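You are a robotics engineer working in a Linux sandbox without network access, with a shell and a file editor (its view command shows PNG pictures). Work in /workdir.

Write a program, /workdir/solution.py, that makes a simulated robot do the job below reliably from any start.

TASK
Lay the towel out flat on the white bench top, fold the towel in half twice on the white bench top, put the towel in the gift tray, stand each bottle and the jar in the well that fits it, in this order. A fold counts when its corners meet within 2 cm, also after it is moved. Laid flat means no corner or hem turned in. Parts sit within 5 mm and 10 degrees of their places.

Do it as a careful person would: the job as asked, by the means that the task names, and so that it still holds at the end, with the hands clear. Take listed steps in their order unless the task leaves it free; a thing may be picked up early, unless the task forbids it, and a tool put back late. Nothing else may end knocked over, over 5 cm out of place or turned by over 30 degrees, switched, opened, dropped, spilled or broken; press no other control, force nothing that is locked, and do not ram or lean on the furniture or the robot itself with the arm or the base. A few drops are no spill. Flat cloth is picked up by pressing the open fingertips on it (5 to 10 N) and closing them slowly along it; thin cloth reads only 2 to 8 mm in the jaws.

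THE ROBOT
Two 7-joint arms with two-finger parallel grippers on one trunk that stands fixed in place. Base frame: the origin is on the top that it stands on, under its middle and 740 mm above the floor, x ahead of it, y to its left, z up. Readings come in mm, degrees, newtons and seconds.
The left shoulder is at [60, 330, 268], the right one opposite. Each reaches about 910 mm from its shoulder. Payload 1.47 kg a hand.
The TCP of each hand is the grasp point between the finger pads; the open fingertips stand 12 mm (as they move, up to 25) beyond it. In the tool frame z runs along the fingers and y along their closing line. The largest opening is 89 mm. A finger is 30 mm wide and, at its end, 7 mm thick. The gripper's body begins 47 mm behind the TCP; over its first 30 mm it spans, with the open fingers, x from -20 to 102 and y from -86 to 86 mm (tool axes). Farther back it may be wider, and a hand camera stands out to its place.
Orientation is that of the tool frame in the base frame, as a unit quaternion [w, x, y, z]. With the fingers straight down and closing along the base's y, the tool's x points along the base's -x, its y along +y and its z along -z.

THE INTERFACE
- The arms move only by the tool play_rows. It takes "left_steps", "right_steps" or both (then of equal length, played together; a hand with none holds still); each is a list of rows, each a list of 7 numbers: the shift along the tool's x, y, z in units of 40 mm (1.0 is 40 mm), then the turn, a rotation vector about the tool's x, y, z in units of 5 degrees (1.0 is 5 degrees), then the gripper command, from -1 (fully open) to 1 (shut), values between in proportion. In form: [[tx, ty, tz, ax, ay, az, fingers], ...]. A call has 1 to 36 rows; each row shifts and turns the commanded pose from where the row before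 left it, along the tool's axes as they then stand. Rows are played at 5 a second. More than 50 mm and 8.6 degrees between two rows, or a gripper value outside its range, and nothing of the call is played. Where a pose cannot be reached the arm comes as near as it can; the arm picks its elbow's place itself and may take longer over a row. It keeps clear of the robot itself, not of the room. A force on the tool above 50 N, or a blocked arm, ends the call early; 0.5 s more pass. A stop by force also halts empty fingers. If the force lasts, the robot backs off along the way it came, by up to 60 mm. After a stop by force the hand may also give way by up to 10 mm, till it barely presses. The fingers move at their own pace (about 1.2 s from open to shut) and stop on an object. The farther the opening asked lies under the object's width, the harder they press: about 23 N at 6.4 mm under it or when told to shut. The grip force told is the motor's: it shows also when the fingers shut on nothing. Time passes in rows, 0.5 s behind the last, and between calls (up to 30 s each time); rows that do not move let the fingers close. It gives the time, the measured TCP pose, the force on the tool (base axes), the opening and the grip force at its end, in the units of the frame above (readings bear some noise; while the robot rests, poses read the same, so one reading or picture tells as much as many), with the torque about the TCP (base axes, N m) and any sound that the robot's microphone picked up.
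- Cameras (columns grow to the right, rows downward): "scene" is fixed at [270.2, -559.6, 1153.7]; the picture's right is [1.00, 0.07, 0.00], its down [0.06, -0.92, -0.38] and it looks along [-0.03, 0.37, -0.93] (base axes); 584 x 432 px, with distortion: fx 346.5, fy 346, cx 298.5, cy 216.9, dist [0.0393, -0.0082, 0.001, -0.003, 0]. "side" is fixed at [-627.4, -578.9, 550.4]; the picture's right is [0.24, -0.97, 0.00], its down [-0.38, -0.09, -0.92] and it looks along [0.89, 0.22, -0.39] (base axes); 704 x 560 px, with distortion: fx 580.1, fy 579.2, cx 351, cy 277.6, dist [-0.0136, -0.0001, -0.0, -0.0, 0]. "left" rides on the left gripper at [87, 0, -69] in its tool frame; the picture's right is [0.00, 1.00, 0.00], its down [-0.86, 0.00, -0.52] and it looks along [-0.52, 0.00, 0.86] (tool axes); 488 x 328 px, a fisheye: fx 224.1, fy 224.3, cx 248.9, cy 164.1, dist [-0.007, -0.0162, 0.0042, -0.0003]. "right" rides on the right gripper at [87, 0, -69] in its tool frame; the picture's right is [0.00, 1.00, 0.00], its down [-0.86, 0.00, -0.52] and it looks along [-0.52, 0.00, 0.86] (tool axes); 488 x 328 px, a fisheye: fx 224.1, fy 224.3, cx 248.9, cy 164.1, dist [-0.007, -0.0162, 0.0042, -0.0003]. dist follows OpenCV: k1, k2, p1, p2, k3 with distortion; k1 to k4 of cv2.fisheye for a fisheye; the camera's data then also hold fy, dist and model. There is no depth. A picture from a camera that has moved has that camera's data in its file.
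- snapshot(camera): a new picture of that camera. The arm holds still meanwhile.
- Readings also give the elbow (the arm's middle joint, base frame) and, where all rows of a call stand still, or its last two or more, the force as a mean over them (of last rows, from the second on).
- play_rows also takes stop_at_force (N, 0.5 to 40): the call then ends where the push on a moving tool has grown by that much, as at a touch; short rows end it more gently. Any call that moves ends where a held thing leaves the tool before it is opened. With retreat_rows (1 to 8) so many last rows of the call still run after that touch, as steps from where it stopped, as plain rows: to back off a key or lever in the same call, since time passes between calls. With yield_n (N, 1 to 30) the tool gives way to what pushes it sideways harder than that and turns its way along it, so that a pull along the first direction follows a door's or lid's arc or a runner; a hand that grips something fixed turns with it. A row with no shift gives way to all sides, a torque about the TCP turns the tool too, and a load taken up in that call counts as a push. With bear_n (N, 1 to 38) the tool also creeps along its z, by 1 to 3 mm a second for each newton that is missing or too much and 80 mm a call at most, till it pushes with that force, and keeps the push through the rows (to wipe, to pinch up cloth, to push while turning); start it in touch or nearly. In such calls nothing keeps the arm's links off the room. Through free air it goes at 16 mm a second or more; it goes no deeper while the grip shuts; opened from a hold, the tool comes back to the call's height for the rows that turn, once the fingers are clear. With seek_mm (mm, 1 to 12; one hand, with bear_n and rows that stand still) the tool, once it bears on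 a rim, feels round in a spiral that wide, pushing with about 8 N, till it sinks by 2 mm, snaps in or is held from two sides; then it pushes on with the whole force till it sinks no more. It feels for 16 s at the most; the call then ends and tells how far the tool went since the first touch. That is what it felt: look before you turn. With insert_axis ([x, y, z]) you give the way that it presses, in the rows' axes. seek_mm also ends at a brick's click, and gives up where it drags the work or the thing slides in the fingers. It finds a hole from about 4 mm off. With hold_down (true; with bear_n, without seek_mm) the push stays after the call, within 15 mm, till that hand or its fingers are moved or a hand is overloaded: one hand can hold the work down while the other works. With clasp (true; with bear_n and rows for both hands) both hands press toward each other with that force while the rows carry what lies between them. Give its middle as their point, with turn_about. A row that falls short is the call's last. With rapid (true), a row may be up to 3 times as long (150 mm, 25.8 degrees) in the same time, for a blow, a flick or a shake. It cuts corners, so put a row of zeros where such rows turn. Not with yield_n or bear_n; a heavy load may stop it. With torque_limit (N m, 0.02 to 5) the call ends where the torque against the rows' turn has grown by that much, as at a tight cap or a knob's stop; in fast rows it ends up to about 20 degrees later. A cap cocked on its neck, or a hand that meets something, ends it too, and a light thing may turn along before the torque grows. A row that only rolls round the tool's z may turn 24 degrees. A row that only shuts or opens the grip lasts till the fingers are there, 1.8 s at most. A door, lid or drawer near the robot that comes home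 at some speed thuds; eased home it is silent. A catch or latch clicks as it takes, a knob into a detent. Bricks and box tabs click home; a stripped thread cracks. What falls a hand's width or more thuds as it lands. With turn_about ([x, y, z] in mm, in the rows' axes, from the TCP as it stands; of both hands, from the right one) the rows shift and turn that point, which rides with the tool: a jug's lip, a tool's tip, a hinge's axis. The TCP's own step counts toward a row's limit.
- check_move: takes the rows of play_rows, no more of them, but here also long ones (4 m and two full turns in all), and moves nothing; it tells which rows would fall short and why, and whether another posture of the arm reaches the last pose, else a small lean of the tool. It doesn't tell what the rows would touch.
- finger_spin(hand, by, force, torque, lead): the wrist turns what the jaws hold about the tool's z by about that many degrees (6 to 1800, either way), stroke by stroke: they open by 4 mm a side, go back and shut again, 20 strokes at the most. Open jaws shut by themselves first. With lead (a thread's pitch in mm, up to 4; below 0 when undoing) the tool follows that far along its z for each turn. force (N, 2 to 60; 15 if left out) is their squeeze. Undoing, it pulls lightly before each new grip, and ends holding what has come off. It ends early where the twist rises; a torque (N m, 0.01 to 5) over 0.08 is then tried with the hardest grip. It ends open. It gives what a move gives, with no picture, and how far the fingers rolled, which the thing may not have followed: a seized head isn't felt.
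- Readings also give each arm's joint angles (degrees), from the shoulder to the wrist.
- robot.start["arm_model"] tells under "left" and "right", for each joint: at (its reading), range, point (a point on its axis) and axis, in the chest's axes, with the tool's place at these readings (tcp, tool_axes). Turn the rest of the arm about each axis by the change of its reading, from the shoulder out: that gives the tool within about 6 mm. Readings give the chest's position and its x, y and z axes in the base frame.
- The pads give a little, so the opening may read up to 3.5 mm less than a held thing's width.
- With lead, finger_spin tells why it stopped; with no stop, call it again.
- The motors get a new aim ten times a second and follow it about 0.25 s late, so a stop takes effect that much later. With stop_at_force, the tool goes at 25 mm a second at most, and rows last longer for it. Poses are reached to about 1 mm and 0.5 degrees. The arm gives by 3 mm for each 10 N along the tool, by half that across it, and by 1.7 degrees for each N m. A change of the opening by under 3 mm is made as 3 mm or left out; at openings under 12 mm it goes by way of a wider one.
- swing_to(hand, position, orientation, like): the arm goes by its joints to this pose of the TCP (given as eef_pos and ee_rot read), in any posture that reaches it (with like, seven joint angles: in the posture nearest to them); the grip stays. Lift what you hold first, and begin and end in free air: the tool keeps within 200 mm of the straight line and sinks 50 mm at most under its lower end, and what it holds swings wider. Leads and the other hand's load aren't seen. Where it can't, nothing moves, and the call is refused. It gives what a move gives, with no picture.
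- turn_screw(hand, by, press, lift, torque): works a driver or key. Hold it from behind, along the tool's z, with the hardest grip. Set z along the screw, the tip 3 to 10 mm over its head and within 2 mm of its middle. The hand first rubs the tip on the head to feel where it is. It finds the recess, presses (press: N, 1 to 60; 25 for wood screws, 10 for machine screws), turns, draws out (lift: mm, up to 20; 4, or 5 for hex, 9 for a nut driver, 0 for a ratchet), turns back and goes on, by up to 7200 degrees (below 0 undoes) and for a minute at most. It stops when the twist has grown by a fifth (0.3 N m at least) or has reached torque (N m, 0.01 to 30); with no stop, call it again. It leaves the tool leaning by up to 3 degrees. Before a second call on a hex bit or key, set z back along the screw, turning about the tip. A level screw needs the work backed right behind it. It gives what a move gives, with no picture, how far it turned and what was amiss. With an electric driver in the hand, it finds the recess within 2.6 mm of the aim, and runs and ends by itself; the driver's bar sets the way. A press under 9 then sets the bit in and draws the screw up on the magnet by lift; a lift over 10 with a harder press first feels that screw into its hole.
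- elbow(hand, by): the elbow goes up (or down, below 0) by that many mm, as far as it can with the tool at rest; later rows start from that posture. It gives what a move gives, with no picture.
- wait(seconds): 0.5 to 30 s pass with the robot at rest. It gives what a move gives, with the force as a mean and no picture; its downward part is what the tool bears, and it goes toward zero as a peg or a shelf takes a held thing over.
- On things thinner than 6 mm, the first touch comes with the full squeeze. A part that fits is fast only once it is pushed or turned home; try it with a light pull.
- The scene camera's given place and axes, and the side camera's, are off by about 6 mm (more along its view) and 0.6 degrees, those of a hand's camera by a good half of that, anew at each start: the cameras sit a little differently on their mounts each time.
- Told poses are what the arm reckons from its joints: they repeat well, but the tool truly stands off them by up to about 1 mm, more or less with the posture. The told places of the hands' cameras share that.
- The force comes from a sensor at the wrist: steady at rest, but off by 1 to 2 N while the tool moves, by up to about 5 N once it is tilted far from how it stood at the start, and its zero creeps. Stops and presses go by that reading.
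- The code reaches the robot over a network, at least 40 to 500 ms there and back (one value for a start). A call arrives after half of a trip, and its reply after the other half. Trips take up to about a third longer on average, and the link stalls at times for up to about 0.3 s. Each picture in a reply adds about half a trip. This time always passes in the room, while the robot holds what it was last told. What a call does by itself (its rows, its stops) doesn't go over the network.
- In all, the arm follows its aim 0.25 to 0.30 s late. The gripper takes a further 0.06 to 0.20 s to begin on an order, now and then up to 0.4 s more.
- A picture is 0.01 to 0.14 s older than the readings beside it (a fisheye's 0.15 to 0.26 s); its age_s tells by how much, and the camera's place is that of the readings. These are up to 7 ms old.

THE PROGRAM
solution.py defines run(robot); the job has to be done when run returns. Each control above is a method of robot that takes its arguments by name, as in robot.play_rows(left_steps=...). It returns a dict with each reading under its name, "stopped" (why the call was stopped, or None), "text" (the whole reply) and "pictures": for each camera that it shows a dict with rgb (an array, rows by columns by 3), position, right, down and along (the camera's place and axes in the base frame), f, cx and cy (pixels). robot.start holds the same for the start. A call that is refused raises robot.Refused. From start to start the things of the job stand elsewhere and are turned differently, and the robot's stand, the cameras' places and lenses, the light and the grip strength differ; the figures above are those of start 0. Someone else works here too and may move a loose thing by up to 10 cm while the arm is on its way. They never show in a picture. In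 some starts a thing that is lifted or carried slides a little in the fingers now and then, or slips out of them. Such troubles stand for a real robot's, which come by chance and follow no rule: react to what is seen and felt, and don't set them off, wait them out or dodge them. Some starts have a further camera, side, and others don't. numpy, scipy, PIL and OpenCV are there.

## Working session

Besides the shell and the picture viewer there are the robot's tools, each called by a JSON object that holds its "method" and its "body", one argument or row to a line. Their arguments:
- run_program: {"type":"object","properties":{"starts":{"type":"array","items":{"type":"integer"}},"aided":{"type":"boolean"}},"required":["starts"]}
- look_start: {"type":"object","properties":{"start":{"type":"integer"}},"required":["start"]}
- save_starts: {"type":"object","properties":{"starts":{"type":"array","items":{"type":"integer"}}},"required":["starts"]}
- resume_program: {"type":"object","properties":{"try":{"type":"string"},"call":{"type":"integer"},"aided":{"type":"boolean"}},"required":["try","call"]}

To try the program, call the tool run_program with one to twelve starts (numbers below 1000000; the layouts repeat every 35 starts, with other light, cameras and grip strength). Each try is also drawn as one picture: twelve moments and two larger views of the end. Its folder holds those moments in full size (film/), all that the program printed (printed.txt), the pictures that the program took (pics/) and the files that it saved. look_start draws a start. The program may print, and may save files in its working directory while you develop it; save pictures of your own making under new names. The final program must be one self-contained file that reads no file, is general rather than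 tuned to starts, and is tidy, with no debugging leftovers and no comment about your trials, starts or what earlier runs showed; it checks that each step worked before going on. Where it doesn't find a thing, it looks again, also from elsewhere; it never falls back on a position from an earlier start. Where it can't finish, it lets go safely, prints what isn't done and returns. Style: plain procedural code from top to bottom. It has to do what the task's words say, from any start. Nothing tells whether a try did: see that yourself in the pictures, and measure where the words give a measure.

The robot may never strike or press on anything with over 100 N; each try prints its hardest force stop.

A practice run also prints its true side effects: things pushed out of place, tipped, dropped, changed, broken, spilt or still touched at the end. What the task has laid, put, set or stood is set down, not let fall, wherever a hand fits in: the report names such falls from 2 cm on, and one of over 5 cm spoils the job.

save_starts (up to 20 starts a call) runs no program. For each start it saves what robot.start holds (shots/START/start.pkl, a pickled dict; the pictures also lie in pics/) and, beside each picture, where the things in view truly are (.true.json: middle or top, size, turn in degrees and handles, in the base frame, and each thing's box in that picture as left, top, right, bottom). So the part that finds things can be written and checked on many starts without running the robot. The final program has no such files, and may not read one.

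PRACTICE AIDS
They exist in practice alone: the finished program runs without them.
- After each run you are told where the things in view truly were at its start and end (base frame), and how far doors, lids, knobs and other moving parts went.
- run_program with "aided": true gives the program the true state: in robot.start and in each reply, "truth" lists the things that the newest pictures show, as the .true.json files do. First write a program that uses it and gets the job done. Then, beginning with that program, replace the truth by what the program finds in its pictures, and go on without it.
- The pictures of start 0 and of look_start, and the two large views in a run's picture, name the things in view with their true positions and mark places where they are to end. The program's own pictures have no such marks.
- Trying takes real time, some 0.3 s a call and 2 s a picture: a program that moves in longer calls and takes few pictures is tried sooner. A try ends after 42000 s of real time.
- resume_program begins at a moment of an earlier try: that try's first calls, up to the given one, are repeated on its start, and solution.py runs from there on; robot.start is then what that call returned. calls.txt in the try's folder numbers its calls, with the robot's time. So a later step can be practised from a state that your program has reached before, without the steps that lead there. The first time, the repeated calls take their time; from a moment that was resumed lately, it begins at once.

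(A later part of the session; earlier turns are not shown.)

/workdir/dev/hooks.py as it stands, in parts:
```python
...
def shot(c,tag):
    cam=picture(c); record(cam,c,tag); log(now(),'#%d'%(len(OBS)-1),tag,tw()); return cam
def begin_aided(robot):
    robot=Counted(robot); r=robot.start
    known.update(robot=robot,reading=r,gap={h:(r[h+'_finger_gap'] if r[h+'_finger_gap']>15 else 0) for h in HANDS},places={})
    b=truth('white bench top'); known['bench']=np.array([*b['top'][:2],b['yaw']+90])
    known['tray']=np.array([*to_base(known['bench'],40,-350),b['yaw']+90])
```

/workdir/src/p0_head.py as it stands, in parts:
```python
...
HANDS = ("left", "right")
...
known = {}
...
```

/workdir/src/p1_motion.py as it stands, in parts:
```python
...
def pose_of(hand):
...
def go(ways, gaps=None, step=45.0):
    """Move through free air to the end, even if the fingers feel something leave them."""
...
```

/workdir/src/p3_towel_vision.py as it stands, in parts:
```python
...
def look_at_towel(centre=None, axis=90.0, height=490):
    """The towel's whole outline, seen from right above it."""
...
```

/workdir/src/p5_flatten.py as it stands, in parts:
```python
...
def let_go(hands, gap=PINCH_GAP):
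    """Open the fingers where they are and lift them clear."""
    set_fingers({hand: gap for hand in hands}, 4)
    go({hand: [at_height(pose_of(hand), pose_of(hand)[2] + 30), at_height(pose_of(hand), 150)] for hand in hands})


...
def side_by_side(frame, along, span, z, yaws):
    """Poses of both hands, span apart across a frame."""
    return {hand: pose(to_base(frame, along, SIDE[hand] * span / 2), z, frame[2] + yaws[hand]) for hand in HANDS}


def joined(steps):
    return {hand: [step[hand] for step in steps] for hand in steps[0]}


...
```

```bash
cd /workdir && cat src/p2_vision.py src/p3_towel_vision.py
```

```text
# ---------------------------------------------------------------- pictures

def picture(camera):
    known["reading"] = known["robot"].snapshot(camera=camera)
    return known["reading"]["pictures"][camera]


def project(pic, points):
    d = np.asarray(points, float) - pic["position"]
    x, y, z, k = d @ pic["right"], d @ pic["down"], d @ pic["along"], pic["dist"]
    if pic["model"] == "fisheye":
        r = np.hypot(x, y) + 1e-9
        theta = np.arctan2(r, z)
        t2 = np.minimum(theta, 1.5) ** 2
        scale = theta * (1 + t2 * (k[0] + t2 * (k[1] + t2 * (k[2] + t2 * k[3])))) / r
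        u, v = x * scale, y * scale
    else:
        x, y = (np.clip(c / np.maximum(z, 1e-3), -1.4, 1.4) for c in (x, y))
        r2 = x * x + y * y
        scale = 1 + r2 * (k[0] + r2 * (k[1] + r2 * k[4]))
        u = x * scale + 2 * k[2] * x * y + k[3] * (r2 + 2 * x * x)
        v = y * scale + k[2] * (r2 + 2 * y * y) + 2 * k[3] * x * y
    return np.stack([u * pic["f"] + pic["cx"], v * pic["fy"] + pic["cy"]], -1)


def sample(pic, image, points, z):
    """The values that an image of this camera shows at points (rows by columns by 2) of a level plane."""
    uv = project(pic, np.concatenate([points, np.full(points.shape[:-1] + (1,), z)], -1)).astype(np.float32)
    return cv2.remap(image, uv[..., 0], uv[..., 1], cv2.INTER_LINEAR)


def grid(centre, half, mm):
    ticks = np.arange(-half, half + mm / 2, mm)
    return np.stack(np.meshgrid(centre[0] + ticks, centre[1] + ticks), -1)


def unhidden(pic):
    """1 where a picture shows the room, 0 on a fisheye's dark rim and on the hand's own open fingers."""
    v, u = np.indices(pic["rgb"].shape[:2])
    seen = (u > 1) & (v > 1) & (u < u.max() - 1) & (v < v.max() - 1)
    if pic["model"] == "fisheye":
        x, y = (u - pic["cx"]) / pic["f"], (v - pic["cy"]) / pic["f"]
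        seen &= (np.hypot(x, y) < 1.0) & ((y < 0.09) | ((abs(x) < 0.25) & (y < 0.48)))
    return seen.astype(np.float32)


def balanced(pic):
    """The picture's colours, scaled so that the white bench reads 1."""
    rgb = pic["rgb"].astype(np.float32)
    pixels = rgb[unhidden(pic) > 0][::5]
    pale = pixels[np.ptp(pixels, axis=1) < 0.25 * pixels.max(1)]
    light = pale.sum(1)
    return rgb / np.median(pale[light >= np.percentile(light, 50)], axis=0)


def view_pose(hand, point, height, yaw):
    """The pose that holds the camera over a point, with that point in the middle of the picture's free part."""
    p = pose(point, height, unwound(hand, point, yaw), 15)
    p[:3] -= tool_axes(p[3:]) @ CAMERA_ON_TOOL
    return p


def look_down(point, height, yaws, hands=HANDS):
    """Take a picture from above a point, with the hand and the yaw that get there best. Returns hand and picture."""
    options = []
    for hand, yaw, back in itertools.product(hands, yaws, (0, 50, 100, 150)):
        over = point + back * unit(np.array([380.0, 0.0]) - point)
        goal = view_pose(hand, over, height, yaw)
        margin = min(reach_margin(hand, goal), room_margin(hand, goal))
        now = pose_of(hand)
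        effort = np.linalg.norm(goal[:2] - now[:2]) / 5 + abs(goal[3] - now[3])
        options.append((20 * min(margin, 10) - 4 * back - effort, hand, goal))
    _, hand, goal = max(options, key=lambda option: option[0])
    goals = {hand: goal}
    if np.linalg.norm(pose_of(OTHER[hand])[:3] - parked(OTHER[hand])[:3]) > 20:
        goals[OTHER[hand]] = parked(OTHER[hand])
    travel(goals, {hand: WIDEST})
    return hand, picture(hand)


# ---------------------------------------------------------------- seeing the towel

def resampled(contour):
    """A closed contour with one point a millimetre, running counter-clockwise."""
    if cv2.contourArea(contour.astype(np.float32), True) < 0:
        contour = contour[::-1]
    closed = np.vstack([contour, contour[:1]])
    run = np.concatenate([[0], np.cumsum(np.linalg.norm(np.diff(closed, axis=0), axis=1))])
    at = np.arange(0, run[-1], 1.0)
    return np.column_stack([np.interp(at, run, closed[:, 0]), np.interp(at, run, closed[:, 1])])


def towel_in(pic, centre, half=380, z=3.0, mm=1.0):
    """The towel's outline on a level plane, or None where the picture does not show it."""
    points = grid(centre, half, mm)
    top = sample(pic, balanced(pic), points, z)
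    seen = sample(pic, unhidden(pic), points, z) > 0.99
    red, green, blue = np.moveaxis(cv2.GaussianBlur(top, (0, 0), 1.0), -1, 0)
    pink = (red + blue) / 2 - green
    sure = (pink > 0.2 * (red + green + blue + 0.2) / 3) & (red > blue) & (blue > 0.9 * green) & seen
    count, labels, stats, _ = cv2.connectedComponentsWithStats(sure.astype(np.uint8))
    if count < 2 or stats[1:, cv2.CC_STAT_AREA].max() * mm * mm < 3000:
        return None
    sure = (labels == 1 + stats[1:, cv2.CC_STAT_AREA].argmax()).astype(np.uint8)
    inner = cv2.erode(sure, np.ones((7, 7), np.uint8)).astype(np.float32)
    weight = cv2.GaussianBlur(inner, (0, 0), 6)
    level = cv2.GaussianBlur(pink * inner, (0, 0), 6) / np.maximum(weight, 1e-4)
    mask = ((pink > level / 2) & (weight > 0.003) & seen | (inner > 0)).astype(np.uint8)
    contour = max(cv2.findContours(mask, cv2.RETR_EXTERNAL, cv2.CHAIN_APPROX_NONE)[0], key=cv2.contourArea)[:, 0]
    open_view = cv2.erode(seen.astype(np.uint8), np.ones((7, 7), np.uint8), borderValue=0)
    outline = resampled(points[0, 0] + mm * contour.astype(float))
    return {"outline": outline, "area": cv2.contourArea(outline.astype(np.float32)), "picture": pic,
            "centre": points[mask > 0].mean(0), "whole": open_view[contour[:, 1], contour[:, 0]].all()}


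def fitted_line(points):
    middle = points.mean(0)
    way = np.linalg.svd(points - middle, full_matrices=False)[2][0]
    return middle, way * np.sign(way @ (points[-1] - points[0]))


def crossing(line_a, line_b):
    (p, u), (q, v) = line_a, line_b
    return p + u * np.linalg.lstsq(np.column_stack([u, -v]), q - p, rcond=None)[0][0]


def straight_run(outline, start, sense):
    """How far the outline runs straight on from a corner, and its direction there."""
    length = 20
    for longer in range(30, min(len(outline) // 2, 520), 10):
        points = outline[(start + sense * np.arange(5, longer)) % len(outline)]
        middle, way = fitted_line(points)
        if abs((points - middle) @ [-way[1], way[0]]).max() > 1.5 + 0.015 * longer:
            break
        length = longer
    return length, fitted_line(outline[(start + sense * np.arange(5, min(length, 50))) % len(outline)]), \
        outline[(start + sense * length) % len(outline)]


def shadow_beside(pic, grey, tip, way, outward, length):
    """How much darker the bench is just outside an edge than farther off: a crease throws a shadow, a hem hardly."""
    along = tip + np.arange(8, min(length, 50), 3)[:, None] * way
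    profile = np.median(sample(pic, grey, along[:, None] + np.arange(5, 24, 2)[:, None] * outward, 0.0), axis=0)
    return max(0.0, 1 - profile[:2].mean() / max(profile[3:].max(), 1e-3))


def corners_of(towel):
    """The outline's pointed places, each with how much it looks like one of the towel's own corners (0 to 1)."""
    outline, pic = towel["outline"], towel["picture"]
    grey = balanced(pic)[..., 1].copy()
    ahead, behind = np.roll(outline, -16, 0) - outline, outline - np.roll(outline, 16, 0)
    bend = wrap(np.degrees(np.arctan2(ahead[:, 1], ahead[:, 0]) - np.arctan2(behind[:, 1], behind[:, 0])))
    peaks = (bend > 35) & (bend >= np.max([np.roll(bend, k) for k in range(-14, 15)], axis=0))
    corners = []
    for i in np.nonzero(peaks)[0]:
        runs = [straight_run(outline, i, sense) for sense in (1, -1)]
        ways = [line[1] for _, line, _ in runs]
        angle = wrap(heading(ways[1]) - heading(ways[0]))
        if not 0 < angle < 150:
            continue
        tip = crossing(runs[0][1], runs[1][1])
        blunt = np.linalg.norm(outline - tip, axis=1).min()
        if blunt > 7:
            tip = outline[i]
        shadow = max(shadow_beside(pic, grey, tip, way, direction(heading(way) - 90 * sense), run[0])
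                     for way, run, sense in zip(ways, runs, (1, -1)))
        shortest = min(run[0] for run in runs)
        likeness = np.exp(-((angle - 90) / 22) ** 2 - (max(shadow - 0.1, 0) / 0.08) ** 2 - (max(blunt - 3, 0) / 4) ** 2) \
            * min(1.0, 0.4 + shortest / 80)
        corners.append({"tip": tip, "inward": heading(ways[0] + ways[1]), "angle": angle, "shadow": shadow,
                        "likeness": likeness, "edges": [(run[0], unit(run[2] - tip)) for run in runs]})
    return corners


def long_axis(outline):
    (_, _), (width, height), angle = cv2.minAreaRect(outline.astype(np.float32))
    return angle if width > height else angle + 90


def search_towel():
    """A rough outline of the towel, from the fixed camera or else from the hands'."""
    middle = known["bench"][:2]
    towel = towel_in(picture("scene"), middle, 760, mm=2.0)
    if towel is None:
        travel({hand: parked(hand) for hand in HANDS})
        towel = towel_in(picture("scene"), middle, 760, mm=2.0)
    for y in (0, 300, -300):
        if towel is None:
            towel = towel_in(look_down(np.array([350.0, y]), 520, (0,))[1], middle, 760, mm=2.0)
    if towel is None:
        raise Trouble("the towel is not to be seen")
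    return towel


def look_at_towel(centre=None, axis=90.0, height=490):
    """The towel's whole outline, seen from right above it."""
    towel = None
    for _ in range(4):
        if centre is None:
            rough = search_towel()
            centre, axis = rough["centre"], long_axis(rough["outline"])
        towel = towel_in(look_down(centre, height, (axis + 90, axis - 90))[1], centre)
        if towel is not None and towel["whole"]:
            break
        centre, axis = (None, axis) if towel is None else (towel["centre"], long_axis(towel["outline"]))
        height += 25
    if towel is None:
        raise Trouble("the towel is not to be seen")
    return towel
```

```bash
cd /workdir && cat src/p5_flatten.py dev/hooks.py dev/e6.py dev/mk.sh
```

```text
# ---------------------------------------------------------------- laying the towel flat

TOUCH_Z = 28.0      # height of the TCP when the shut fingertips rest on one layer of cloth
TIP_INSET = 16.0    # how far inside a corner the middle of the jaws is set
PINCH_GAP = 46.0


def bench_margin(points):
    """How far these points are inside the free part of the bench, which lies left of the tray."""
    along, across = to_frame(known["bench"], points)
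    columns = [np.linalg.norm(points - SHOULDER[hand][:2], axis=-1).min() - 70 for hand in HANDS]
    return min((BENCH_SIZE[0] / 2 - abs(along)).min(), (BENCH_SIZE[1] / 2 - abs(across)).min(), *columns,
               (to_frame(known["tray"], points)[1] - TRAY_SIZE[1] / 2).min(), np.linalg.norm(points, axis=-1).min() - 80)


def place_for(width, depth):
    """A frame for a cloth of this size, with room round it and each half within one hand's reach."""
    if (width, depth) not in known["places"]:
        best = (-np.inf, None)
        along, across = np.array([1, 1, -1, -1]) * depth / 2, np.array([1, -1, 1, -1]) * width / 2
        for x, y, angle in itertools.product(range(340, 501, 20), range(-100, 301, 20), range(-45, 46, 15)):
            frame = np.array([x, y, angle], float)
            corners = to_base(frame, along, across)
            margin = bench_margin(corners) - 20
            for hand, own in (("left", corners[0::2]), ("right", corners[1::2])):
                radii = np.linalg.norm(own - SHOULDER[hand][:2], axis=1)
                margin = min(margin, radii.min() - 210, 690 - radii.max())
            margin = min(margin, BENCH_SIZE[0] / 2 - 60 - to_frame(known["bench"], corners)[0].max())
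            score = min(margin, 40) - 0.3 * abs(angle) - 0.05 * np.hypot(x - 410, y)
            best = max(best, (score, frame), key=lambda entry: entry[0])
        known["places"][width, depth] = best[1]
    return known["places"][width, depth]


def pinch(grips, gap=PINCH_GAP, force=7):
    """Press the open fingertips on the cloth at these poses and close them slowly. True if each hand has cloth."""
    travel({hand: at_height(p, 130) for hand, p in grips.items()}, {hand: gap for hand in grips}, 130)
    go({hand: [at_height(p, 60)] for hand, p in grips.items()})
    move({hand: [p] for hand, p in grips.items()}, step=14)
    openings = np.concatenate([np.full(4, gap), np.linspace(gap, 0, 10), np.zeros(2)])
    for _ in range(3):
        stopped = play({hand: np.tile(pose_of(hand), (len(openings), 1)) for hand in grips},
                       {hand: openings for hand in grips}, bear_n=force)
        if not let_slip(stopped):
            break
        openings = np.concatenate([np.linspace(max(gap_of(hand) for hand in grips), 0, 8), np.zeros(2)])
    go({hand: [at_height(pose_of(hand), pose_of(hand)[2] + 25)] for hand in grips})
    return holding(grips)


def holding(hands):
    return all(gap_of(hand) > 1.2 for hand in hands)


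def let_go(hands, gap=PINCH_GAP):
    """Open the fingers where they are and lift them clear."""
    set_fingers({hand: gap for hand in hands}, 4)
    go({hand: [at_height(pose_of(hand), pose_of(hand)[2] + 30), at_height(pose_of(hand), 150)] for hand in hands})


def put_down(hands):
    """Lower whatever cloth the hands still have onto the bench and let it go."""
    if any(holding([hand]) for hand in hands):
        go({hand: [at_height(pose_of(hand), 100)] for hand in hands})
        move({hand: [at_height(pose_of(hand), TOUCH_Z + 8)] for hand in hands}, step=12, stop_at_force=5)
    let_go(hands)


def tip_grips(hand, corner):
    """The two poses that take a corner with one finger on the bench before its tip and one on the cloth."""
    point = corner["tip"] + TIP_INSET * direction(corner["inward"])
    return [pose(point, TOUCH_Z + 5, unwound(hand, point, corner["inward"] + turn)) for turn in (90, -90)]


def grip_margin(hand, grip):
    over_tray = to_frame(known["tray"], grip)[1] - TRAY_SIZE[1] / 2 - 30
    return min(way_margin({hand: [grip, at_height(grip, 130)]}), over_tray)


def plan_one_hand(corner):
    """The best way for one hand to hang the towel from this corner and draw it out across the bench."""
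    frame = place_for(540, 200)
    plans = []
    for hand in HANDS:
        for grip in tip_grips(hand, corner):
            sign = SIDE[hand]
            start = to_base(frame, 0, 270 * sign)
            start = SHOULDER[hand][:2] + min(400, np.linalg.norm(start - SHOULDER[hand][:2])) \
                * direction(bearing(hand, start))
            for length in (270, 230, 190, 150):
                end = to_base(frame, 0, -length * sign)
                yaw = unwound(hand, end, frame[2] + 90 * sign + wrap(grip[3] - corner["inward"]))
                way = [at_height(grip, 200), pose(start, 575, yaw), pose(start + 0.08 * (end - start), 565, yaw),
                       pose(start + 0.9 * (end - start), 70, yaw), pose(end, TOUCH_Z + 5, yaw)]
                margin = min(grip_margin(hand, grip), way_margin({hand: way}))
                plans.append((min(margin, 10) + length / 50 - abs(yaw - grip[3]) / 100, margin, hand, grip, way))
    return max(plans, key=lambda plan: plan[0])[1:]


def spread_with_one_hand(hand, grip, way):
    """Hang the towel from one point and draw it out. Returns where it lies then, if it was held to the end."""
    if not pinch({hand: grip}):
        return let_go([hand])
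    go({hand: way[:2]})
    shake = [at_height(way[1], way[1][2] - drop) for drop in (45, 90, 45, 0, 45, 90, 45, 0, 0, 0, 0)]
    go({hand: shake}, step=49)
    go({hand: way[2:]})
    kept = holding([hand])
    let_go([hand])
    if kept:
        drawn = way[-1][:2] - way[1][:2]
        return {"centre": way[-1][:2] - 230 * unit(drawn), "axis": heading(drawn), "held": [way[-1][:2]], "span": 0}


def side_by_side(frame, along, span, z, yaws):
    """Poses of both hands, span apart across a frame."""
    return {hand: pose(to_base(frame, along, SIDE[hand] * span / 2), z, frame[2] + yaws[hand]) for hand in HANDS}


def joined(steps):
    return {hand: [step[hand] for step in steps] for hand in steps[0]}


def laying_way(frame, span, depth, trail, yaws):
    """Both hands come down at a slant, so that the hanging cloth is drawn out toward the side trail of them."""
    first, last = trail * (depth / 2 + 35), -trail * (depth / 2 - 11)
    return joined([side_by_side(frame, first + part * (last - first), span, z, yaws)
                   for part, z in ((0, depth + 45), (0.1, depth + 25), (0.88, 55), (1, TOUCH_Z + 5))])


def plan_two_hands(a, b):
    """The best way for two hands to take these corners and hold them up side by side, or None."""
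    frame = place_for(TOWEL_LONG, TOWEL_SHORT)
    plans = []
    for corners in ({"left": a, "right": b}, {"left": b, "right": a}):
        line = heading(corners["left"]["tip"] - corners["right"]["tip"])
        if abs(wrap(line - 90)) > 105:
            continue
        turn = wrap(frame[2] + 90 - line)
        leans = {hand: wrap(corners[hand]["inward"] - line - 90 - 90 * SIDE[hand]) for hand in HANDS}
        for pair in itertools.product(*(tip_grips(hand, corners[hand]) for hand in HANDS)):
            grips = dict(zip(HANDS, pair))
            span = np.linalg.norm(pair[0][:2] - pair[1][:2])
            middle = (pair[0][:2] + pair[1][:2]) / 2
            yaws = {hand: grips[hand][3] + turn - frame[2] + np.clip(leans[hand], -45, 45) - leans[hand]
                    for hand in HANDS}
            steps = []
            for part in (0.25, 0.5, 0.75, 1):
                here = np.array([*(middle + part * (to_base(frame, -100, 0) - middle)), line - 90 + part * turn])
                steps.append(side_by_side(here, 0, span - 10, 30 + 460 * min(1, 0.15 + part), yaws))
                for hand in HANDS:
                    steps[-1][hand][3] = grips[hand][3] + part * (frame[2] + yaws[hand] - grips[hand][3])
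            lift = joined(steps)
            margin = min(way_margin({hand: [grips[hand], *lift[hand]] for hand in HANDS}),
                         *(grip_margin(hand, grips[hand]) for hand in HANDS))
            laid = max(way_margin(laying_way(frame, 410, TOWEL_SHORT, trail, yaws)) for trail in (1, -1))
            trail = 1 if leans["left"] > leans["right"] else -1
            plans.append((min(margin, 25) + min(laid, 25) - abs(turn) / 20, margin, grips, lift, yaws, trail))
    best = max(plans, key=lambda plan: plan[0], default=None)
    return best[2:] if best and best[1] > 0 else None


def pull_taut(frame, along, z, yaws):
    """Move the hands apart until the cloth between them is taut. Returns how far apart they are then."""
    def tension():
        return (force_on("right") - force_on("left"))[:2] @ direction(frame[2] + 90) / 2

    known["reading"] = known["robot"].wait(seconds=0.5)
    slack = tension()
    for _ in range(4):
        stopped = move(joined([side_by_side(frame, along, 505, z, yaws)]), step=10, stop_at_force=2.0)
        known["reading"] = known["robot"].wait(seconds=0.5)
        if not stopped or not holding(HANDS) or tension() - slack > 0.7:
            break
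    span = np.linalg.norm(pose_of("left")[:2] - pose_of("right")[:2])
    return span - 4 - 4 * max(tension() - slack, 0)


def spread_with_two_hands(grips, lift, yaws, trail):
    """Hang the towel taut between two points and lay it down. Returns where it lies, if it was held to the end."""
    if not pinch(grips):
        return put_down(HANDS)
    go(lift)
    span = pull_taut(place_for(TOWEL_LONG, TOWEL_SHORT), -100, lift["left"][-1][2], yaws) if holding(HANDS) else 0
    if not holding(HANDS):
        return put_down(HANDS)
    size = (TOWEL_SHORT, TOWEL_LONG) if span < 320 else (TOWEL_LONG, TOWEL_SHORT) if span < 440 else (515, 250)
    frame = place_for(*size)
    ways = [laying_way(frame, span, size[1] - less, side, yaws) for less in (0, 50, 100) for side in (trail, -trail)]
    way = next((way for way in ways if way_margin(way) > -5), max(ways, key=way_margin))
    go({hand: way[hand][:1] * 3 for hand in HANDS})
    go(way)
    kept = holding(HANDS)
    let_go(HANDS)
    if kept:
        return {"centre": frame[:2], "axis": frame[2] + (90 if span > 320 else 0),
                "held": [way[hand][-1][:2] for hand in HANDS], "span": span}


def edge_between(a, b):
    """'long' or 'short' if two corners look like the ends of that edge of the towel, else None."""
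    gap = b["tip"] - a["tip"]
    length = np.linalg.norm(gap)
    aims = [max((way @ unit(gap) * sign, run) for run, way in corner["edges"]) for corner, sign in ((a, 1), (b, -1))]
    aligned = [cosine > 0.96 for cosine, _ in aims]
    seen = sum(run for cosine, run in aims if cosine > 0.96)
    if all(aligned) or seen > 0.55 * length:
        if TOWEL_SHORT + 35 < length < TOWEL_LONG + 25:
            return "long"
        if abs(length - TOWEL_SHORT) < 35:
            return "short"
    return None


def ranked_pairs(corners, last):
    """Pairs of corners, the most promising first."""
    pairs = []
    for a, b in itertools.combinations(corners, 2):
        edge = edge_between(a, b)
        length = np.linalg.norm(a["tip"] - b["tip"])
        worth = {"long": 3.0, "short": 1.2, None: 0.2 if length > TOWEL_LONG + 25 else 0.8}[edge]
        if last and last["span"] and edge != "long" and a["held"] == b["held"]:
            worth *= 0.3
        pairs.append((worth * a["trust"] * b["trust"], a, b))
    return sorted(pairs, key=lambda pair: -pair[0])


def flat_corners(towel):
    """The four corners, in order round the outline, if the towel lies flat with nothing turned in; else None."""
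    corners = [corner for corner in corners_of(towel) if abs(corner["angle"] - 90) < 25]
    if len(corners) != 4 or not towel["whole"]:
        return None
    tips = np.array([corner["tip"] for corner in corners])
    sides = np.linalg.norm(np.roll(tips, -1, 0) - tips, axis=1)
    wanted = np.roll([TOWEL_LONG, TOWEL_SHORT] * 2, int(sides[0] < sides[1]))
    shape = tips.astype(np.float32)
    astray = max(abs(cv2.pointPolygonTest(shape, tuple(point), True)) for point in towel["outline"][::5])
    flat = abs(sides - wanted).max() < 15 and astray < 12 and towel["area"] > 0.95 * TOWEL_LONG * TOWEL_SHORT
    return corners if flat else None


def spread_once(towel, last, attempt):
    """Take the best two corners, or else the best one, and spread the towel from them."""
    corners = corners_of(towel)
    for corner in corners:
        corner["held"] = bool(last) and any(np.linalg.norm(corner["tip"] - p) < 50 for p in last["held"])
        corner["trust"] = max(corner["likeness"], 0.5 * (corner["held"] and corner["angle"] < 110))
    for worth, a, b in ranked_pairs(corners, last)[:6]:
        plan = plan_two_hands(a, b) if worth > 0.06 else None
        if plan:
            return spread_with_two_hands(*plan)
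    for corner in corners:
        corner["worth"] = corner["likeness"] * (0.3 if corner["held"] else 1) + (150 - corner["angle"]) / 600
    middle = {"tip": towel["centre"], "inward": 37.0 * attempt, "worth": 0}
    for corner in sorted(corners + [middle], key=lambda c: -c["worth"]):
        margin, *plan = plan_one_hand(corner)
        if margin > 0:
            return spread_with_one_hand(*plan)
    raise Trouble("no part of the towel is within reach")


def lay_flat():
    """Spread the towel until it lies flat. Returns its corners."""
    last = None
    for attempt in range(14):
        towel = look_at_towel(last["centre"], last["axis"]) if last else look_at_towel()
        corners = flat_corners(towel)
        if corners:
            return corners
        last = spread_once(towel, last, attempt)
    raise Trouble("the towel would not lie flat")


# ---- practice-only logging
import pickle, builtins, time as _time
np.set_printoptions(suppress=True,linewidth=220,precision=1)
LOG=open('log.txt','w'); OBS=[]
def log(*a): builtins.print(*a,file=LOG,flush=True)
def truth(name,r=None):
    for t in (r or known['reading']).get('truth',[]):
        if t['name']==name: return t
def brief(h): return '%s %s gap %.1f/%.0fN'%(h[0],np.round(pose_of(h)).astype(int).tolist(),gap_of(h),known['reading'][h+'_finger_force'])
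def now(): return '[c%d %.0fs]'%(known.get('calls',0),known['reading']['time'])
class Counted:
    def __init__(s,r): s.r=r; s.start=r.start; s.Refused=r.Refused
    def __getattr__(s,n):
        f=getattr(s.r,n)
        def g(**k):
            known['calls']=known.get('calls',0)+1; out=f(**k)
            if out.get('stopped') and 'as much as was asked' not in out['stopped']: log('   STOP',now(),out['stopped'][:150])
            if 'short' in out['text'] and n!='check_move': log('   SHORT',now(),[l for l in out['text'].split('\n') if 'short' in l][0][:200])
            return out
        return g
def record(cam,name,tag,**more):
    OBS.append(dict(cam=cam,truth=truth('towel'),all=known['reading'].get('truth'),tag=tag,name=name,call=known.get('calls',0),poses={h:pose_of(h) for h in HANDS},**more))
    with open('obs.pkl','ab') as f: pickle.dump(OBS[-1],f)
def tw():
    t=truth('towel'); return t and (np.int32(t['own_corners']).tolist(),t['lies_open'],t['top_z'])
def wrap_fn(name,after):
    if name not in globals(): return
    f=globals()[name]
    def g(*a,**k):
        out=f(*a,**k); after(out,*a,**k); return out
    globals()[name]=g
def _look(out,*a,**k):
    record(out['picture'],'hand','top',centre=out['centre'])
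    log(now(),'#%d look'%(len(OBS)-1),'area %.2f'%(out['area']/TOWEL_LONG/TOWEL_SHORT),out['whole'],tw())
wrap_fn('look_at_towel',_look)
def _pinch(out,grips,*a,**k):
    log(now(),' pinch',out,*[brief(h) for h in grips])
    OBS[-1]['grips']=grips
    with open('grips.pkl','ab') as f: pickle.dump((len(OBS)-1,grips),f)
wrap_fn('pinch',_pinch)
wrap_fn('pull_taut',lambda out,*a,**k: log(now(),' span %.0f'%out,*[brief(h) for h in HANDS]))
def _lg(hands,*a,**k):
    log(now(),' let_go',*[brief(h) for h in hands]); return _let_go(hands,*a,**k)
_let_go=let_go; let_go=_lg
def shot(c,tag):
    cam=picture(c); record(cam,c,tag); log(now(),'#%d'%(len(OBS)-1),tag,tw()); return cam
def begin_aided(robot):
    robot=Counted(robot); r=robot.start
    known.update(robot=robot,reading=r,gap={h:(r[h+'_finger_gap'] if r[h+'_finger_gap']>15 else 0) for h in HANDS},places={})
    b=truth('white bench top'); known['bench']=np.array([*b['top'][:2],b['yaw']+90])
    known['tray']=np.array([*to_base(known['bench'],40,-350),b['yaw']+90])
def run(robot):
    begin_aided(robot)
    last=None
    for attempt in range(6):
        towel = look_at_towel(last["centre"], last["axis"]) if last else look_at_towel()
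        if flat_corners(towel) or truth('towel')['lies_open']>0.97: log('FLAT',bool(flat_corners(towel))); break
        if attempt==5: break
        last = spread_once(towel, last, attempt)
#!/bin/bash
cd /workdir; cat "$@" > solution.py; python3 -c "import ast;ast.parse(open('solution.py').read())"
```

{"method": "run_program", "body": {
  "starts": [16,18,27],
  "aided": true
}}

```text
start 16: the program crashed; ended at 0 s after 1 calls; force stops 0; side effects: none; picture: runs/008_start16/film.png
truly, at the start (base frame, mm): towel middle [377.0, -36.0, 20.0], its own corners [[394.0, -100.0, 3.0], [470.0, -2.0, 3.0], [277.0, 62.0, 3.0], [370.0, -157.0, 21.0]], 33% lying open; white bench top top [320.0, -250.0, 0.0], turned -90.0 degrees; tray top [328.0, -600.0, 5.0], turned -90.0 degrees; round conditioner bottle middle [473.0, -796.0, 44.0], turned 88.0 degrees; small shampoo bottle middle [266.0, -814.0, 51.0], turned 71.0 degrees; small mask jar middle [90.0, -712.0, 23.0], turned -76.0 degrees; gift tray middle [360.0, -600.0, 13.0], turned -90.0 degrees
truly, at the end (base frame, mm): towel middle [377.0, -36.0, 20.0], its own corners [[394.0, -100.0, 3.0], [470.0, -2.0, 3.0], [277.0, 62.0, 3.0], [370.0, -157.0, 21.0]], 33% lying open; white bench top top [320.0, -250.0, 0.0], turned -90.0 degrees; tray top [328.0, -600.0, 5.0], turned -90.0 degrees; round conditioner bottle middle [473.0, -796.0, 44.0], turned 88.0 degrees; small shampoo bottle middle [266.0, -814.0, 51.0], turned 71.0 degrees; small mask jar middle [90.0, -712.0, 23.0], turned -76.0 degrees; gift tray middle [360.0, -600.0, 13.0], turned -90.0 degrees
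Traceback (most recent call last):
  File "solution.py", line 792, in run
    towel = look_at_towel(last["centre"], last["axis"]) if last else look_at_towel()
                                                                     ~~~~~~~~~~~~~^^
  File "solution.py", line 766, in g
    out=f(*a,**k); after(out,*a,**k); return out
  File "solution.py", line 454, in look_at_towel
    towel = towel_in(look_down(centre, height, (axis + 90, axis - 90))[1], centre)
                     ~~~~~~~~~^^^^^^^^^^^^^^^^^^^^^^^^^^^^^^^^^^^^^^^^
  File "solution.py", line 322, in look_down
    now = pose_of(hand)
  File "solution.py", line 82, in pose_of
    w, x, y, z = reading[hand + "_ee_rot"]
                 ~~~~~~~^^^^^^^^^^^^^^^^^^
KeyError: 'left_ee_rot'

start 18: the program crashed; ended at 0 s after 1 calls; force stops 0; side effects: none; picture: runs/008_start18/film.png
truly, at the start (base frame, mm): towel middle [321.0, -37.0, 22.0], its own corners [[316.0, -106.0, 3.0], [412.0, -27.0, 4.0], [231.0, 84.0, 3.0], [283.0, -158.0, 18.0]], 30% lying open; white bench top top [320.0, -250.0, 0.0], turned -90.0 degrees; tray top [328.0, -600.0, 5.0], turned -90.0 degrees; round conditioner bottle middle [378.0, -819.0, 44.0], turned -2.0 degrees; small shampoo bottle middle [271.0, -837.0, 51.0], turned -91.0 degrees; small mask jar middle [181.0, -782.0, 23.0], turned 159.0 degrees
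truly, at the end (base frame, mm): towel middle [321.0, -37.0, 22.0], its own corners [[316.0, -106.0, 3.0], [412.0, -27.0, 4.0], [231.0, 84.0, 3.0], [283.0, -158.0, 18.0]], 30% lying open; white bench top top [320.0, -250.0, 0.0], turned -90.0 degrees; tray top [328.0, -600.0, 5.0], turned -90.0 degrees; round conditioner bottle middle [378.0, -819.0, 44.0], turned -2.0 degrees; small shampoo bottle middle [271.0, -837.0, 51.0], turned -91.0 degrees; small mask jar middle [181.0, -782.0, 23.0], turned 159.0 degrees
Traceback (most recent call last):
  File "solution.py", line 792, in run
    towel = look_at_towel(last["centre"], last["axis"]) if last else look_at_towel()
                                                                     ~~~~~~~~~~~~~^^
  File "solution.py", line 766, in g
    out=f(*a,**k); after(out,*a,**k); return out
  File "solution.py", line 454, in look_at_towel
    towel = towel_in(look_down(centre, height, (axis + 90, axis - 90))[1], centre)
                     ~~~~~~~~~^^^^^^^^^^^^^^^^^^^^^^^^^^^^^^^^^^^^^^^^
  File "solution.py", line 322, in look_down
    now = pose_of(hand)
  File "solution.py", line 82, in pose_of
    w, x, y, z = reading[hand + "_ee_rot"]
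                 ~~~~~~~^^^^^^^^^^^^^^^^^^
KeyError: 'left_ee_rot'

start 27: the program crashed; ended at 0 s after 1 calls; force stops 0; side effects: none; picture: runs/008_start27/film.png
truly, at the start (base frame, mm): towel middle [295.0, -22.0, 19.0], its own corners [[291.0, -91.0, 3.0], [386.0, -9.0, 3.0], [184.0, 122.0, 3.0], [232.0, -136.0, 14.0]], 36% lying open; white bench top top [320.0, -250.0, 0.0], turned -90.0 degrees; tray top [328.0, -600.0, 5.0], turned -90.0 degrees; round conditioner bottle middle [305.0, -801.0, 44.0], turned -13.0 degrees; small shampoo bottle middle [417.0, -817.0, 51.0], turned -90.0 degrees; small mask jar middle [84.0, -781.0, 23.0], turned -1.0 degrees
truly, at the end (base frame, mm): towel middle [295.0, -22.0, 19.0], its own corners [[291.0, -91.0, 3.0], [386.0, -9.0, 3.0], [184.0, 122.0, 3.0], [232.0, -136.0, 14.0]], 36% lying open; white bench top top [320.0, -250.0, 0.0], turned -90.0 degrees; tray top [328.0, -600.0, 5.0], turned -90.0 degrees; round conditioner bottle middle [305.0, -801.0, 44.0], turned -13.0 degrees; small shampoo bottle middle [417.0, -817.0, 51.0], turned -90.0 degrees; small mask jar middle [84.0, -781.0, 23.0], turned -1.0 degrees
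Traceback (most recent call last):
  File "solution.py", line 792, in run
    towel = look_at_towel(last["centre"], last["axis"]) if last else look_at_towel()
                                                                     ~~~~~~~~~~~~~^^
  File "solution.py", line 766, in g
    out=f(*a,**k); after(out,*a,**k); return out
  File "solution.py", line 454, in look_at_towel
    towel = towel_in(look_down(centre, height, (axis + 90, axis - 90))[1], centre)
                     ~~~~~~~~~^^^^^^^^^^^^^^^^^^^^^^^^^^^^^^^^^^^^^^^^
  File "solution.py", line 322, in look_down
    now = pose_of(hand)
  File "solution.py", line 82, in pose_of
    w, x, y, z = reading[hand + "_ee_rot"]
                 ~~~~~~~^^^^^^^^^^^^^^^^^^
KeyError: 'left_ee_rot'
```

```bash
cd /workdir && python3 - <<'E'
import re
s=open('src/p2_vision.py').read()
s=s.replace('''    known["reading"] = known["robot"].snapshot(camera=camera)
    return known["reading"]["pictures"][camera]''','''    return known["robot"].snapshot(camera=camera)["pictures"][camera]''')
open('src/p2_vision.py','w').write(s)
s=open('dev/hooks.py').read()
s=s.replace('''    for t in (r or known['reading']).get('truth',[]):''','''    for t in (r or known['last']).get('truth',[]):''')
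s=s.replace("out=f(**k)\n","out=f(**k); known['last']=out\n")
s=s.replace("all=known['reading'].get('truth')","all=known['last'].get('truth')")
s=s.replace("known.update(robot=robot,reading=r,","known.update(robot=robot,reading=r,last=r,")
open('dev/hooks.py','w').write(s)
E
cat dev/h0.py | head -40; cat tools/obsview.py; dev/mk.sh src/p*.py dev/hooks.py dev/e6.py
```

```text
BOX=(0,800,-500,700)
OBS=[]; LOG=open('log.txt','w')
import builtins
def print(*a): builtins.print(*a,file=LOG,flush=True)
PARK={'left':(300,380,400,0,0,0,-1),'right':(300,-380,400,0,0,0,-1)}
OTHER={'left':'right','right':'left'}
def shot(c,tag=''):
    r=snap(c); cam=r['pictures'][c]; t=truth('towel',r)
    print('  towel',tag,t and (t['own_corners'],t['lies_open'],t['top_z']))
    OBS.append(dict(cam=cam,truth=t,tag=tag,name=c,gap=r.get(c+'_finger_gap'))); pickle.dump(OBS,open('obs.pkl','wb'))
    return cam,t
def outline(cam):
    m=(ortho(cam,pinkness(cam['rgb']),BOX)>0.12).astype(np.uint8)
    c=max(cv2.findContours(m,cv2.RETR_EXTERNAL,cv2.CHAIN_APPROX_NONE)[0],key=cv2.contourArea)[:,0]+np.array([BOX[0],BOX[2]],float)
    d=np.r_[0,np.cumsum(np.hypot(*np.diff(np.r_[c,c[:1]],axis=0).T))]; s=np.arange(0,d[-1],1.)
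    c=np.r_[c,c[:1]]
    return np.c_[np.interp(s,d,c[:,0]),np.interp(s,d,c[:,1])]
def observe(h,c,tag):
    go(**{h:(c[0]+45,c[1],420,0,0,0,-1),OTHER[h]:PARK[OTHER[h]]})
    cam,t=shot(h,tag); return outline(cam),t
def unit(v): return v/np.linalg.norm(v)
def ang(d): return np.degrees(np.arctan2(d[1],d[0]))
def dirv(a): return np.array([np.cos(np.radians(a)),np.sin(np.radians(a))])
def corner(C,i,inset=22):
    n=len(C); b=unit(unit(C[(i+40)%n]-C[i])+unit(C[(i-40)%n]-C[i])); return C[i]+b*inset,ang(b)
def edge(C,i,inset=14):
    n=len(C); t=unit(C[(i+15)%n]-C[(i-15)%n]); nr=np.array([-t[1],t[0]])
    if cv2.pointPolygonTest(C.astype(np.float32),tuple(C[i]+nr*5),False)<0: nr=-nr
    return C[i]+nr*inset,ang(nr)
def nearest(C,p): return int(np.argmin(np.hypot(*(C-p[:2]).T)))
def pinch(pts,gap=36,force=7):
    go(**{h:[(x,y,None,a,0,0,grip(gap))] for h,(x,y,a) in pts.items()})
    go(**{h:[(x,y,36,a)] for h,(x,y,a) in pts.items()})
    paths={h:[(pos(h),ori(h),grip(gap))]*4+[(pos(h),ori(h),g) for g in np.linspace(grip(gap),1,7)]+[(pos(h),ori(h),1)]*2 for h in pts}
    play(paths,bear_n=force); show('pinched')
def release(hs):
    fingers(n=3,**{h:grip(40) for h in hs})
    go(**{h:[(None,None,150,None)] for h in hs})
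def two(gl,gr,L,span,trail=None):
    pinch({'left':(*gl[0],gl[1]),'right':(*gr[0],gr[1])})
import sys,pickle,glob,os
exec(''.join(open(f).read() for f in sorted(glob.glob('/workdir/src/p[0-3]*.py'))))
def load(f):
    out=[]
    if not os.path.exists(f): return out
    with open(f,'rb') as h:
        while True:
            try: out.append(pickle.load(h))
            except EOFError: return out
# obsview.py out cols size tags(comma or all) rundirs[:i,j] ; each run starts a new row
if __name__=='__main__':
  out,cols,sz,tags=sys.argv[1],int(sys.argv[2]),int(sys.argv[3]),sys.argv[4].split(',')
  R=int(os.environ.get('R',290)); tiles=[]
  for d in sys.argv[5:]:
    d,_,sel=d.partition(':'); sel=[int(v) for v in sel.split(',')] if sel else None
    G=load(d+'/grips.pkl')
    for k,o in enumerate(load(d+'/obs.pkl')):
        if (tags!=['all'] and o['tag'] not in tags) or (sel and k not in sel): continue
        cam,t=o['cam'],o['truth']
        if o['tag']!='top':
            im=cam['rgb'].copy()
            if t:
                for i,c in enumerate(t['own_corners']): cv2.putText(im,str(i),tuple(int(v) for v in project(cam,c)),0,0.5,(255,255,0),1)
            if t and cam['model']!='fisheye':
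                u,v=project(cam,t['centre']); r=130; im=cv2.getRectSubPix(im,(2*r,2*r),(float(u),float(v)))
            else: im=im[:,80:408]
            im=cv2.resize(im,(sz,sz),interpolation=cv2.INTER_AREA)
        else:
            c=o['centre']; mm=2*R/sz
            im=sample(cam,balanced(cam),grid(c,R,mm),3.)[:sz,:sz]; im=np.ascontiguousarray(np.clip(im*215,0,255).astype(np.uint8).transpose(1,0,2)[::-1,::-1])
            px=lambda q:(int((c[1]+R-q[1])/mm),int((c[0]+R-q[0])/mm))
            if t:
                for i,q in enumerate(t['own_corners']): cv2.circle(im,px(q),2,(0,255,255),-1); cv2.putText(im,'%d'%i,px(q),0,0.4,(255,255,0),1)
            tw=towel_in(cam,c)
            for q in corners_of(tw) if tw else []:
                if q['likeness']>0.08: cv2.putText(im,'%d'%(q['likeness']*10),px(q['tip']-22*direction(q['inward'])+[-8,8]),0,0.4,(0,0,0),1)
            for i,g in G:
                if i==k:
                    for h,p in g.items(): cv2.line(im,px(p[:2]+23*direction(p[3]+90)),px(p[:2]-23*direction(p[3]+90)),(0,160,0) if h=='left' else (0,0,255),2)
        cv2.putText(im,'%s #%d %s %s'%(os.path.basename(d.rstrip('/')).replace('start',''),k,o['tag'],t and t['lies_open']),(2,12),0,0.42,(0,0,255),1)
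        tiles.append(im)
    while len(tiles)%cols and not os.environ.get('FLOW'): tiles.append(np.zeros((sz,sz,3),np.uint8))
  while len(tiles)%cols: tiles.append(np.zeros((sz,sz,3),np.uint8))
  cv2.imwrite(out,np.vstack([np.hstack(tiles[i:i+cols]) for i in range(0,len(tiles),cols)])[...,::-1])
```

{"method": "run_program", "body": {
  "starts": [16],
  "aided": true
}}

```text
start 16: the program ran to its end; ended at 211 s after 77 calls; force stops 0; side effects: none; picture: runs/009_start16/film.png
truly, at the start (base frame, mm): towel middle [377.0, -36.0, 20.0], its own corners [[394.0, -100.0, 3.0], [470.0, -2.0, 3.0], [277.0, 62.0, 3.0], [370.0, -157.0, 21.0]], 33% lying open; white bench top top [320.0, -250.0, 0.0], turned -90.0 degrees; tray top [328.0, -600.0, 5.0], turned -90.0 degrees; round conditioner bottle middle [473.0, -796.0, 44.0], turned 88.0 degrees; small shampoo bottle middle [266.0, -814.0, 51.0], turned 71.0 degrees; small mask jar middle [90.0, -712.0, 23.0], turned -76.0 degrees; gift tray middle [360.0, -600.0, 13.0], turned -90.0 degrees
truly, at the end (base frame, mm): towel middle [330.0, -7.0, 8.0], its own corners [[279.0, 220.0, 12.0], [469.0, 175.0, 9.0], [291.0, -150.0, 3.0], [306.0, -176.0, 3.0]], 55% lying open; white bench top top [320.0, -250.0, 0.0], turned -90.0 degrees; tray top [328.0, -600.0, 5.0], turned -90.0 degrees; round conditioner bottle middle [473.0, -796.0, 44.0], turned 88.0 degrees; small shampoo bottle middle [266.0, -814.0, 51.0], turned 71.0 degrees; small mask jar middle [90.0, -712.0, 23.0], turned -76.0 degrees
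```

```bash
cd /workdir && cat runs/009_start16/log.txt && python3 tools/obsview.py view/a.png 3 420 all runs/009_start16
```

```text
[c3 6s] #0 look area 0.33 True ([[394, -100, 3], [470, -2, 3], [277, 62, 3], [370, -157, 21]], 0.33, 70.0)
[c10 29s]  pinch True r [273, 63, 52, 35, 0, 0] gap 6.9/12N
[c13 40s]  let_go r [420, 271, 35, 0, 0, 0] gap 6.9/12N
[c17 46s] #1 look area 0.43 True ([[400, -104, 3], [537, 30, 3], [442, 253, 3], [324, 58, 6]], 0.42, 31.0)
[c22 65s]  pinch True l [305, 64, 53, 112, 0, 0] gap 6.0/7N r [521, 29, 50, 86, 0, 0] gap 6.4/4N
[c26 77s]  span 465 l [320, 238, 490, 29, 0, 0] gap 4.8/28N r [320, -238, 490, 3, 0, 0] gap 6.0/4N
[c28 83s]  let_go l [327, 233, 33, 29, 1, 0] gap 4.8/28N r [326, -233, 33, 3, 0, 0] gap 6.0/4N
[c32 89s] #2 look area 0.61 True ([[471, -88, 12], [324, -230, 3], [493, 102, 3], [346, 209, 7]], 0.59, 23.0)
[c37 109s]  pinch True l [315, 220, 51, 49, -1, 0] gap 7.1/7N r [300, -205, 53, 111, 0, 0] gap 4.8/13N
[c41 116s]  span 446 l [319, 228, 490, 45, 0, 0] gap 7.1/6N r [320, -229, 490, 135, 0, 0] gap 3.9/28N
[c43 121s]  let_go l [326, 224, 35, 45, 0, 0] gap 7.1/7N r [326, -223, 35, 135, 0, 0] gap 3.9/28N
[c47 130s] #3 look area 0.60 True ([[457, -86, 12], [324, -237, 3], [486, 124, 3], [356, 216, 3]], 0.59, 25.0)
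[c52 149s]  pinch True l [444, -78, 50, -100, 0, 0] gap 2.3/28N r [301, -194, 52, 116, 0, 0] gap 7.1/9N
[c56 155s]  span 175 l [320, 93, 491, -45, 0, 0] gap 2.3/28N r [320, -94, 489, 172, 0, 0] gap 7.1/9N
[c58 161s]  let_go l [583, 86, 32, -45, 0, 0] gap 2.3/28N r [584, -87, 33, 172, 0, 0] gap 6.9/8N
[c62 171s] #4 look area 0.58 True ([[593, 91, 15], [632, -60, 3], [228, 87, 10], [229, 58, 3]], 0.58, 26.0)
[c67 190s]  pinch True l [592, 78, 49, -41, 0, 0] gap 2.8/28N r [190, -37, 54, -61, 0, 0] gap 7.1/6N
[c71 198s]  span 418 l [319, 214, 490, 31, 0, 0] gap 2.8/28N r [320, -215, 490, 12, 0, 0] gap 7.1/6N
[c73 203s]  let_go l [298, 209, 34, 31, 0, 0] gap 2.8/29N r [299, -209, 35, 12, 0, 0] gap 6.9/6N
[c77 211s] #5 look area 0.57 True ([[279, 220, 12], [469, 175, 9], [291, -150, 3], [306, -176, 3]], 0.55, 31.0)
```

View /workdir/view/a.png

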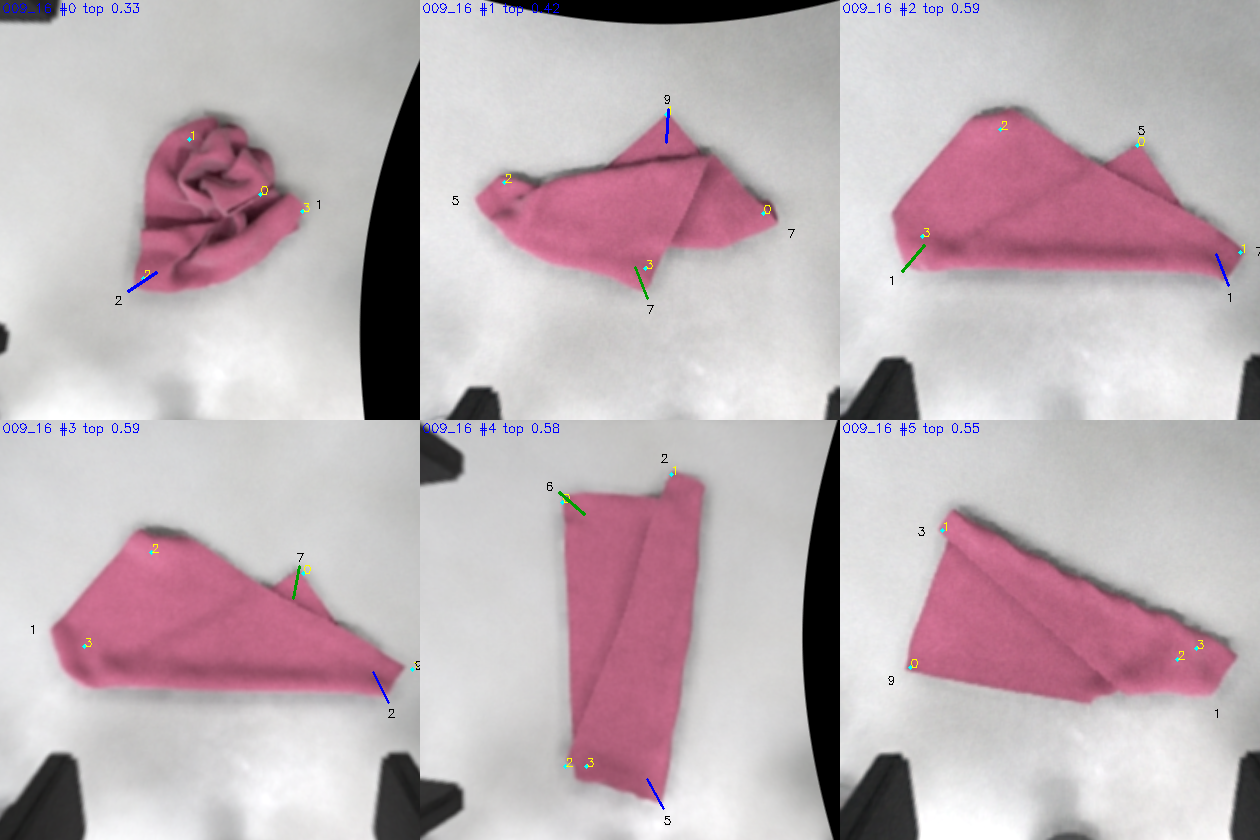

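```bash
cd /workdir && cat > dev/e7.py <<'E'
def run(robot):
    begin_aided(robot)
    known['gap']={h:0 for h in HANDS}
    yaws={h:pose_of(h)[3] for h in HANDS}
    F=np.array([420.,0,0])
    shot('side','s')
    for x,z in ((160,300),(150,265),(110,245),(70,225),(20,180),(-40,120),(-110,50),(-180,35)):
        go(joined([side_by_side(F,x,462,z,yaws)]),step=25)
        shot('side','s')
    let_go(HANDS)
    look_at_towel(F[:2]-[60,0],90)
E
dev/mk.sh src/p*.py dev/hooks.py dev/e7.py; sed -n 24,30p runs/009_start16/calls.txt | cut -c1-150
```

```text
24 70.1 s wait
25 76.3 s play_rows
26 77.4 s wait
27 80.3 s play_rows
28 82.9 s play_rows
29 85.3 s play_rows
30 86.5 s play_rows
```

{"method": "resume_program", "body": {
  "try": "009_start16",
  "call": 26,
  "aided": true
}}

```text
start 16: the program ran to its end; ended at 98 s after 21 calls; force stops 0; side effects: none; picture: runs/010_start16/film.png
truly, at the start (base frame, mm): towel middle [377.0, -36.0, 20.0], its own corners [[394.0, -100.0, 3.0], [470.0, -2.0, 3.0], [277.0, 62.0, 3.0], [370.0, -157.0, 21.0]], 33% lying open; white bench top top [320.0, -250.0, 0.0], turned -90.0 degrees; tray top [328.0, -600.0, 5.0], turned -90.0 degrees; round conditioner bottle middle [473.0, -796.0, 44.0], turned 88.0 degrees; small shampoo bottle middle [266.0, -814.0, 51.0], turned 71.0 degrees; small mask jar middle [90.0, -712.0, 23.0], turned -76.0 degrees; gift tray middle [360.0, -600.0, 13.0], turned -90.0 degrees
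truly, at the end (base frame, mm): towel middle [291.0, 16.0, 7.0], its own corners [[391.0, -94.0, 12.0], [239.0, -234.0, 3.0], [465.0, 114.0, 8.0], [261.0, 205.0, 7.0]], 61% lying open; white bench top top [320.0, -250.0, 0.0], turned -90.0 degrees; tray top [328.0, -600.0, 5.0], turned -90.0 degrees; round conditioner bottle middle [473.0, -796.0, 44.0], turned 88.0 degrees; small shampoo bottle middle [266.0, -814.0, 51.0], turned 71.0 degrees; small mask jar middle [90.0, -712.0, 23.0], turned -76.0 degrees
```

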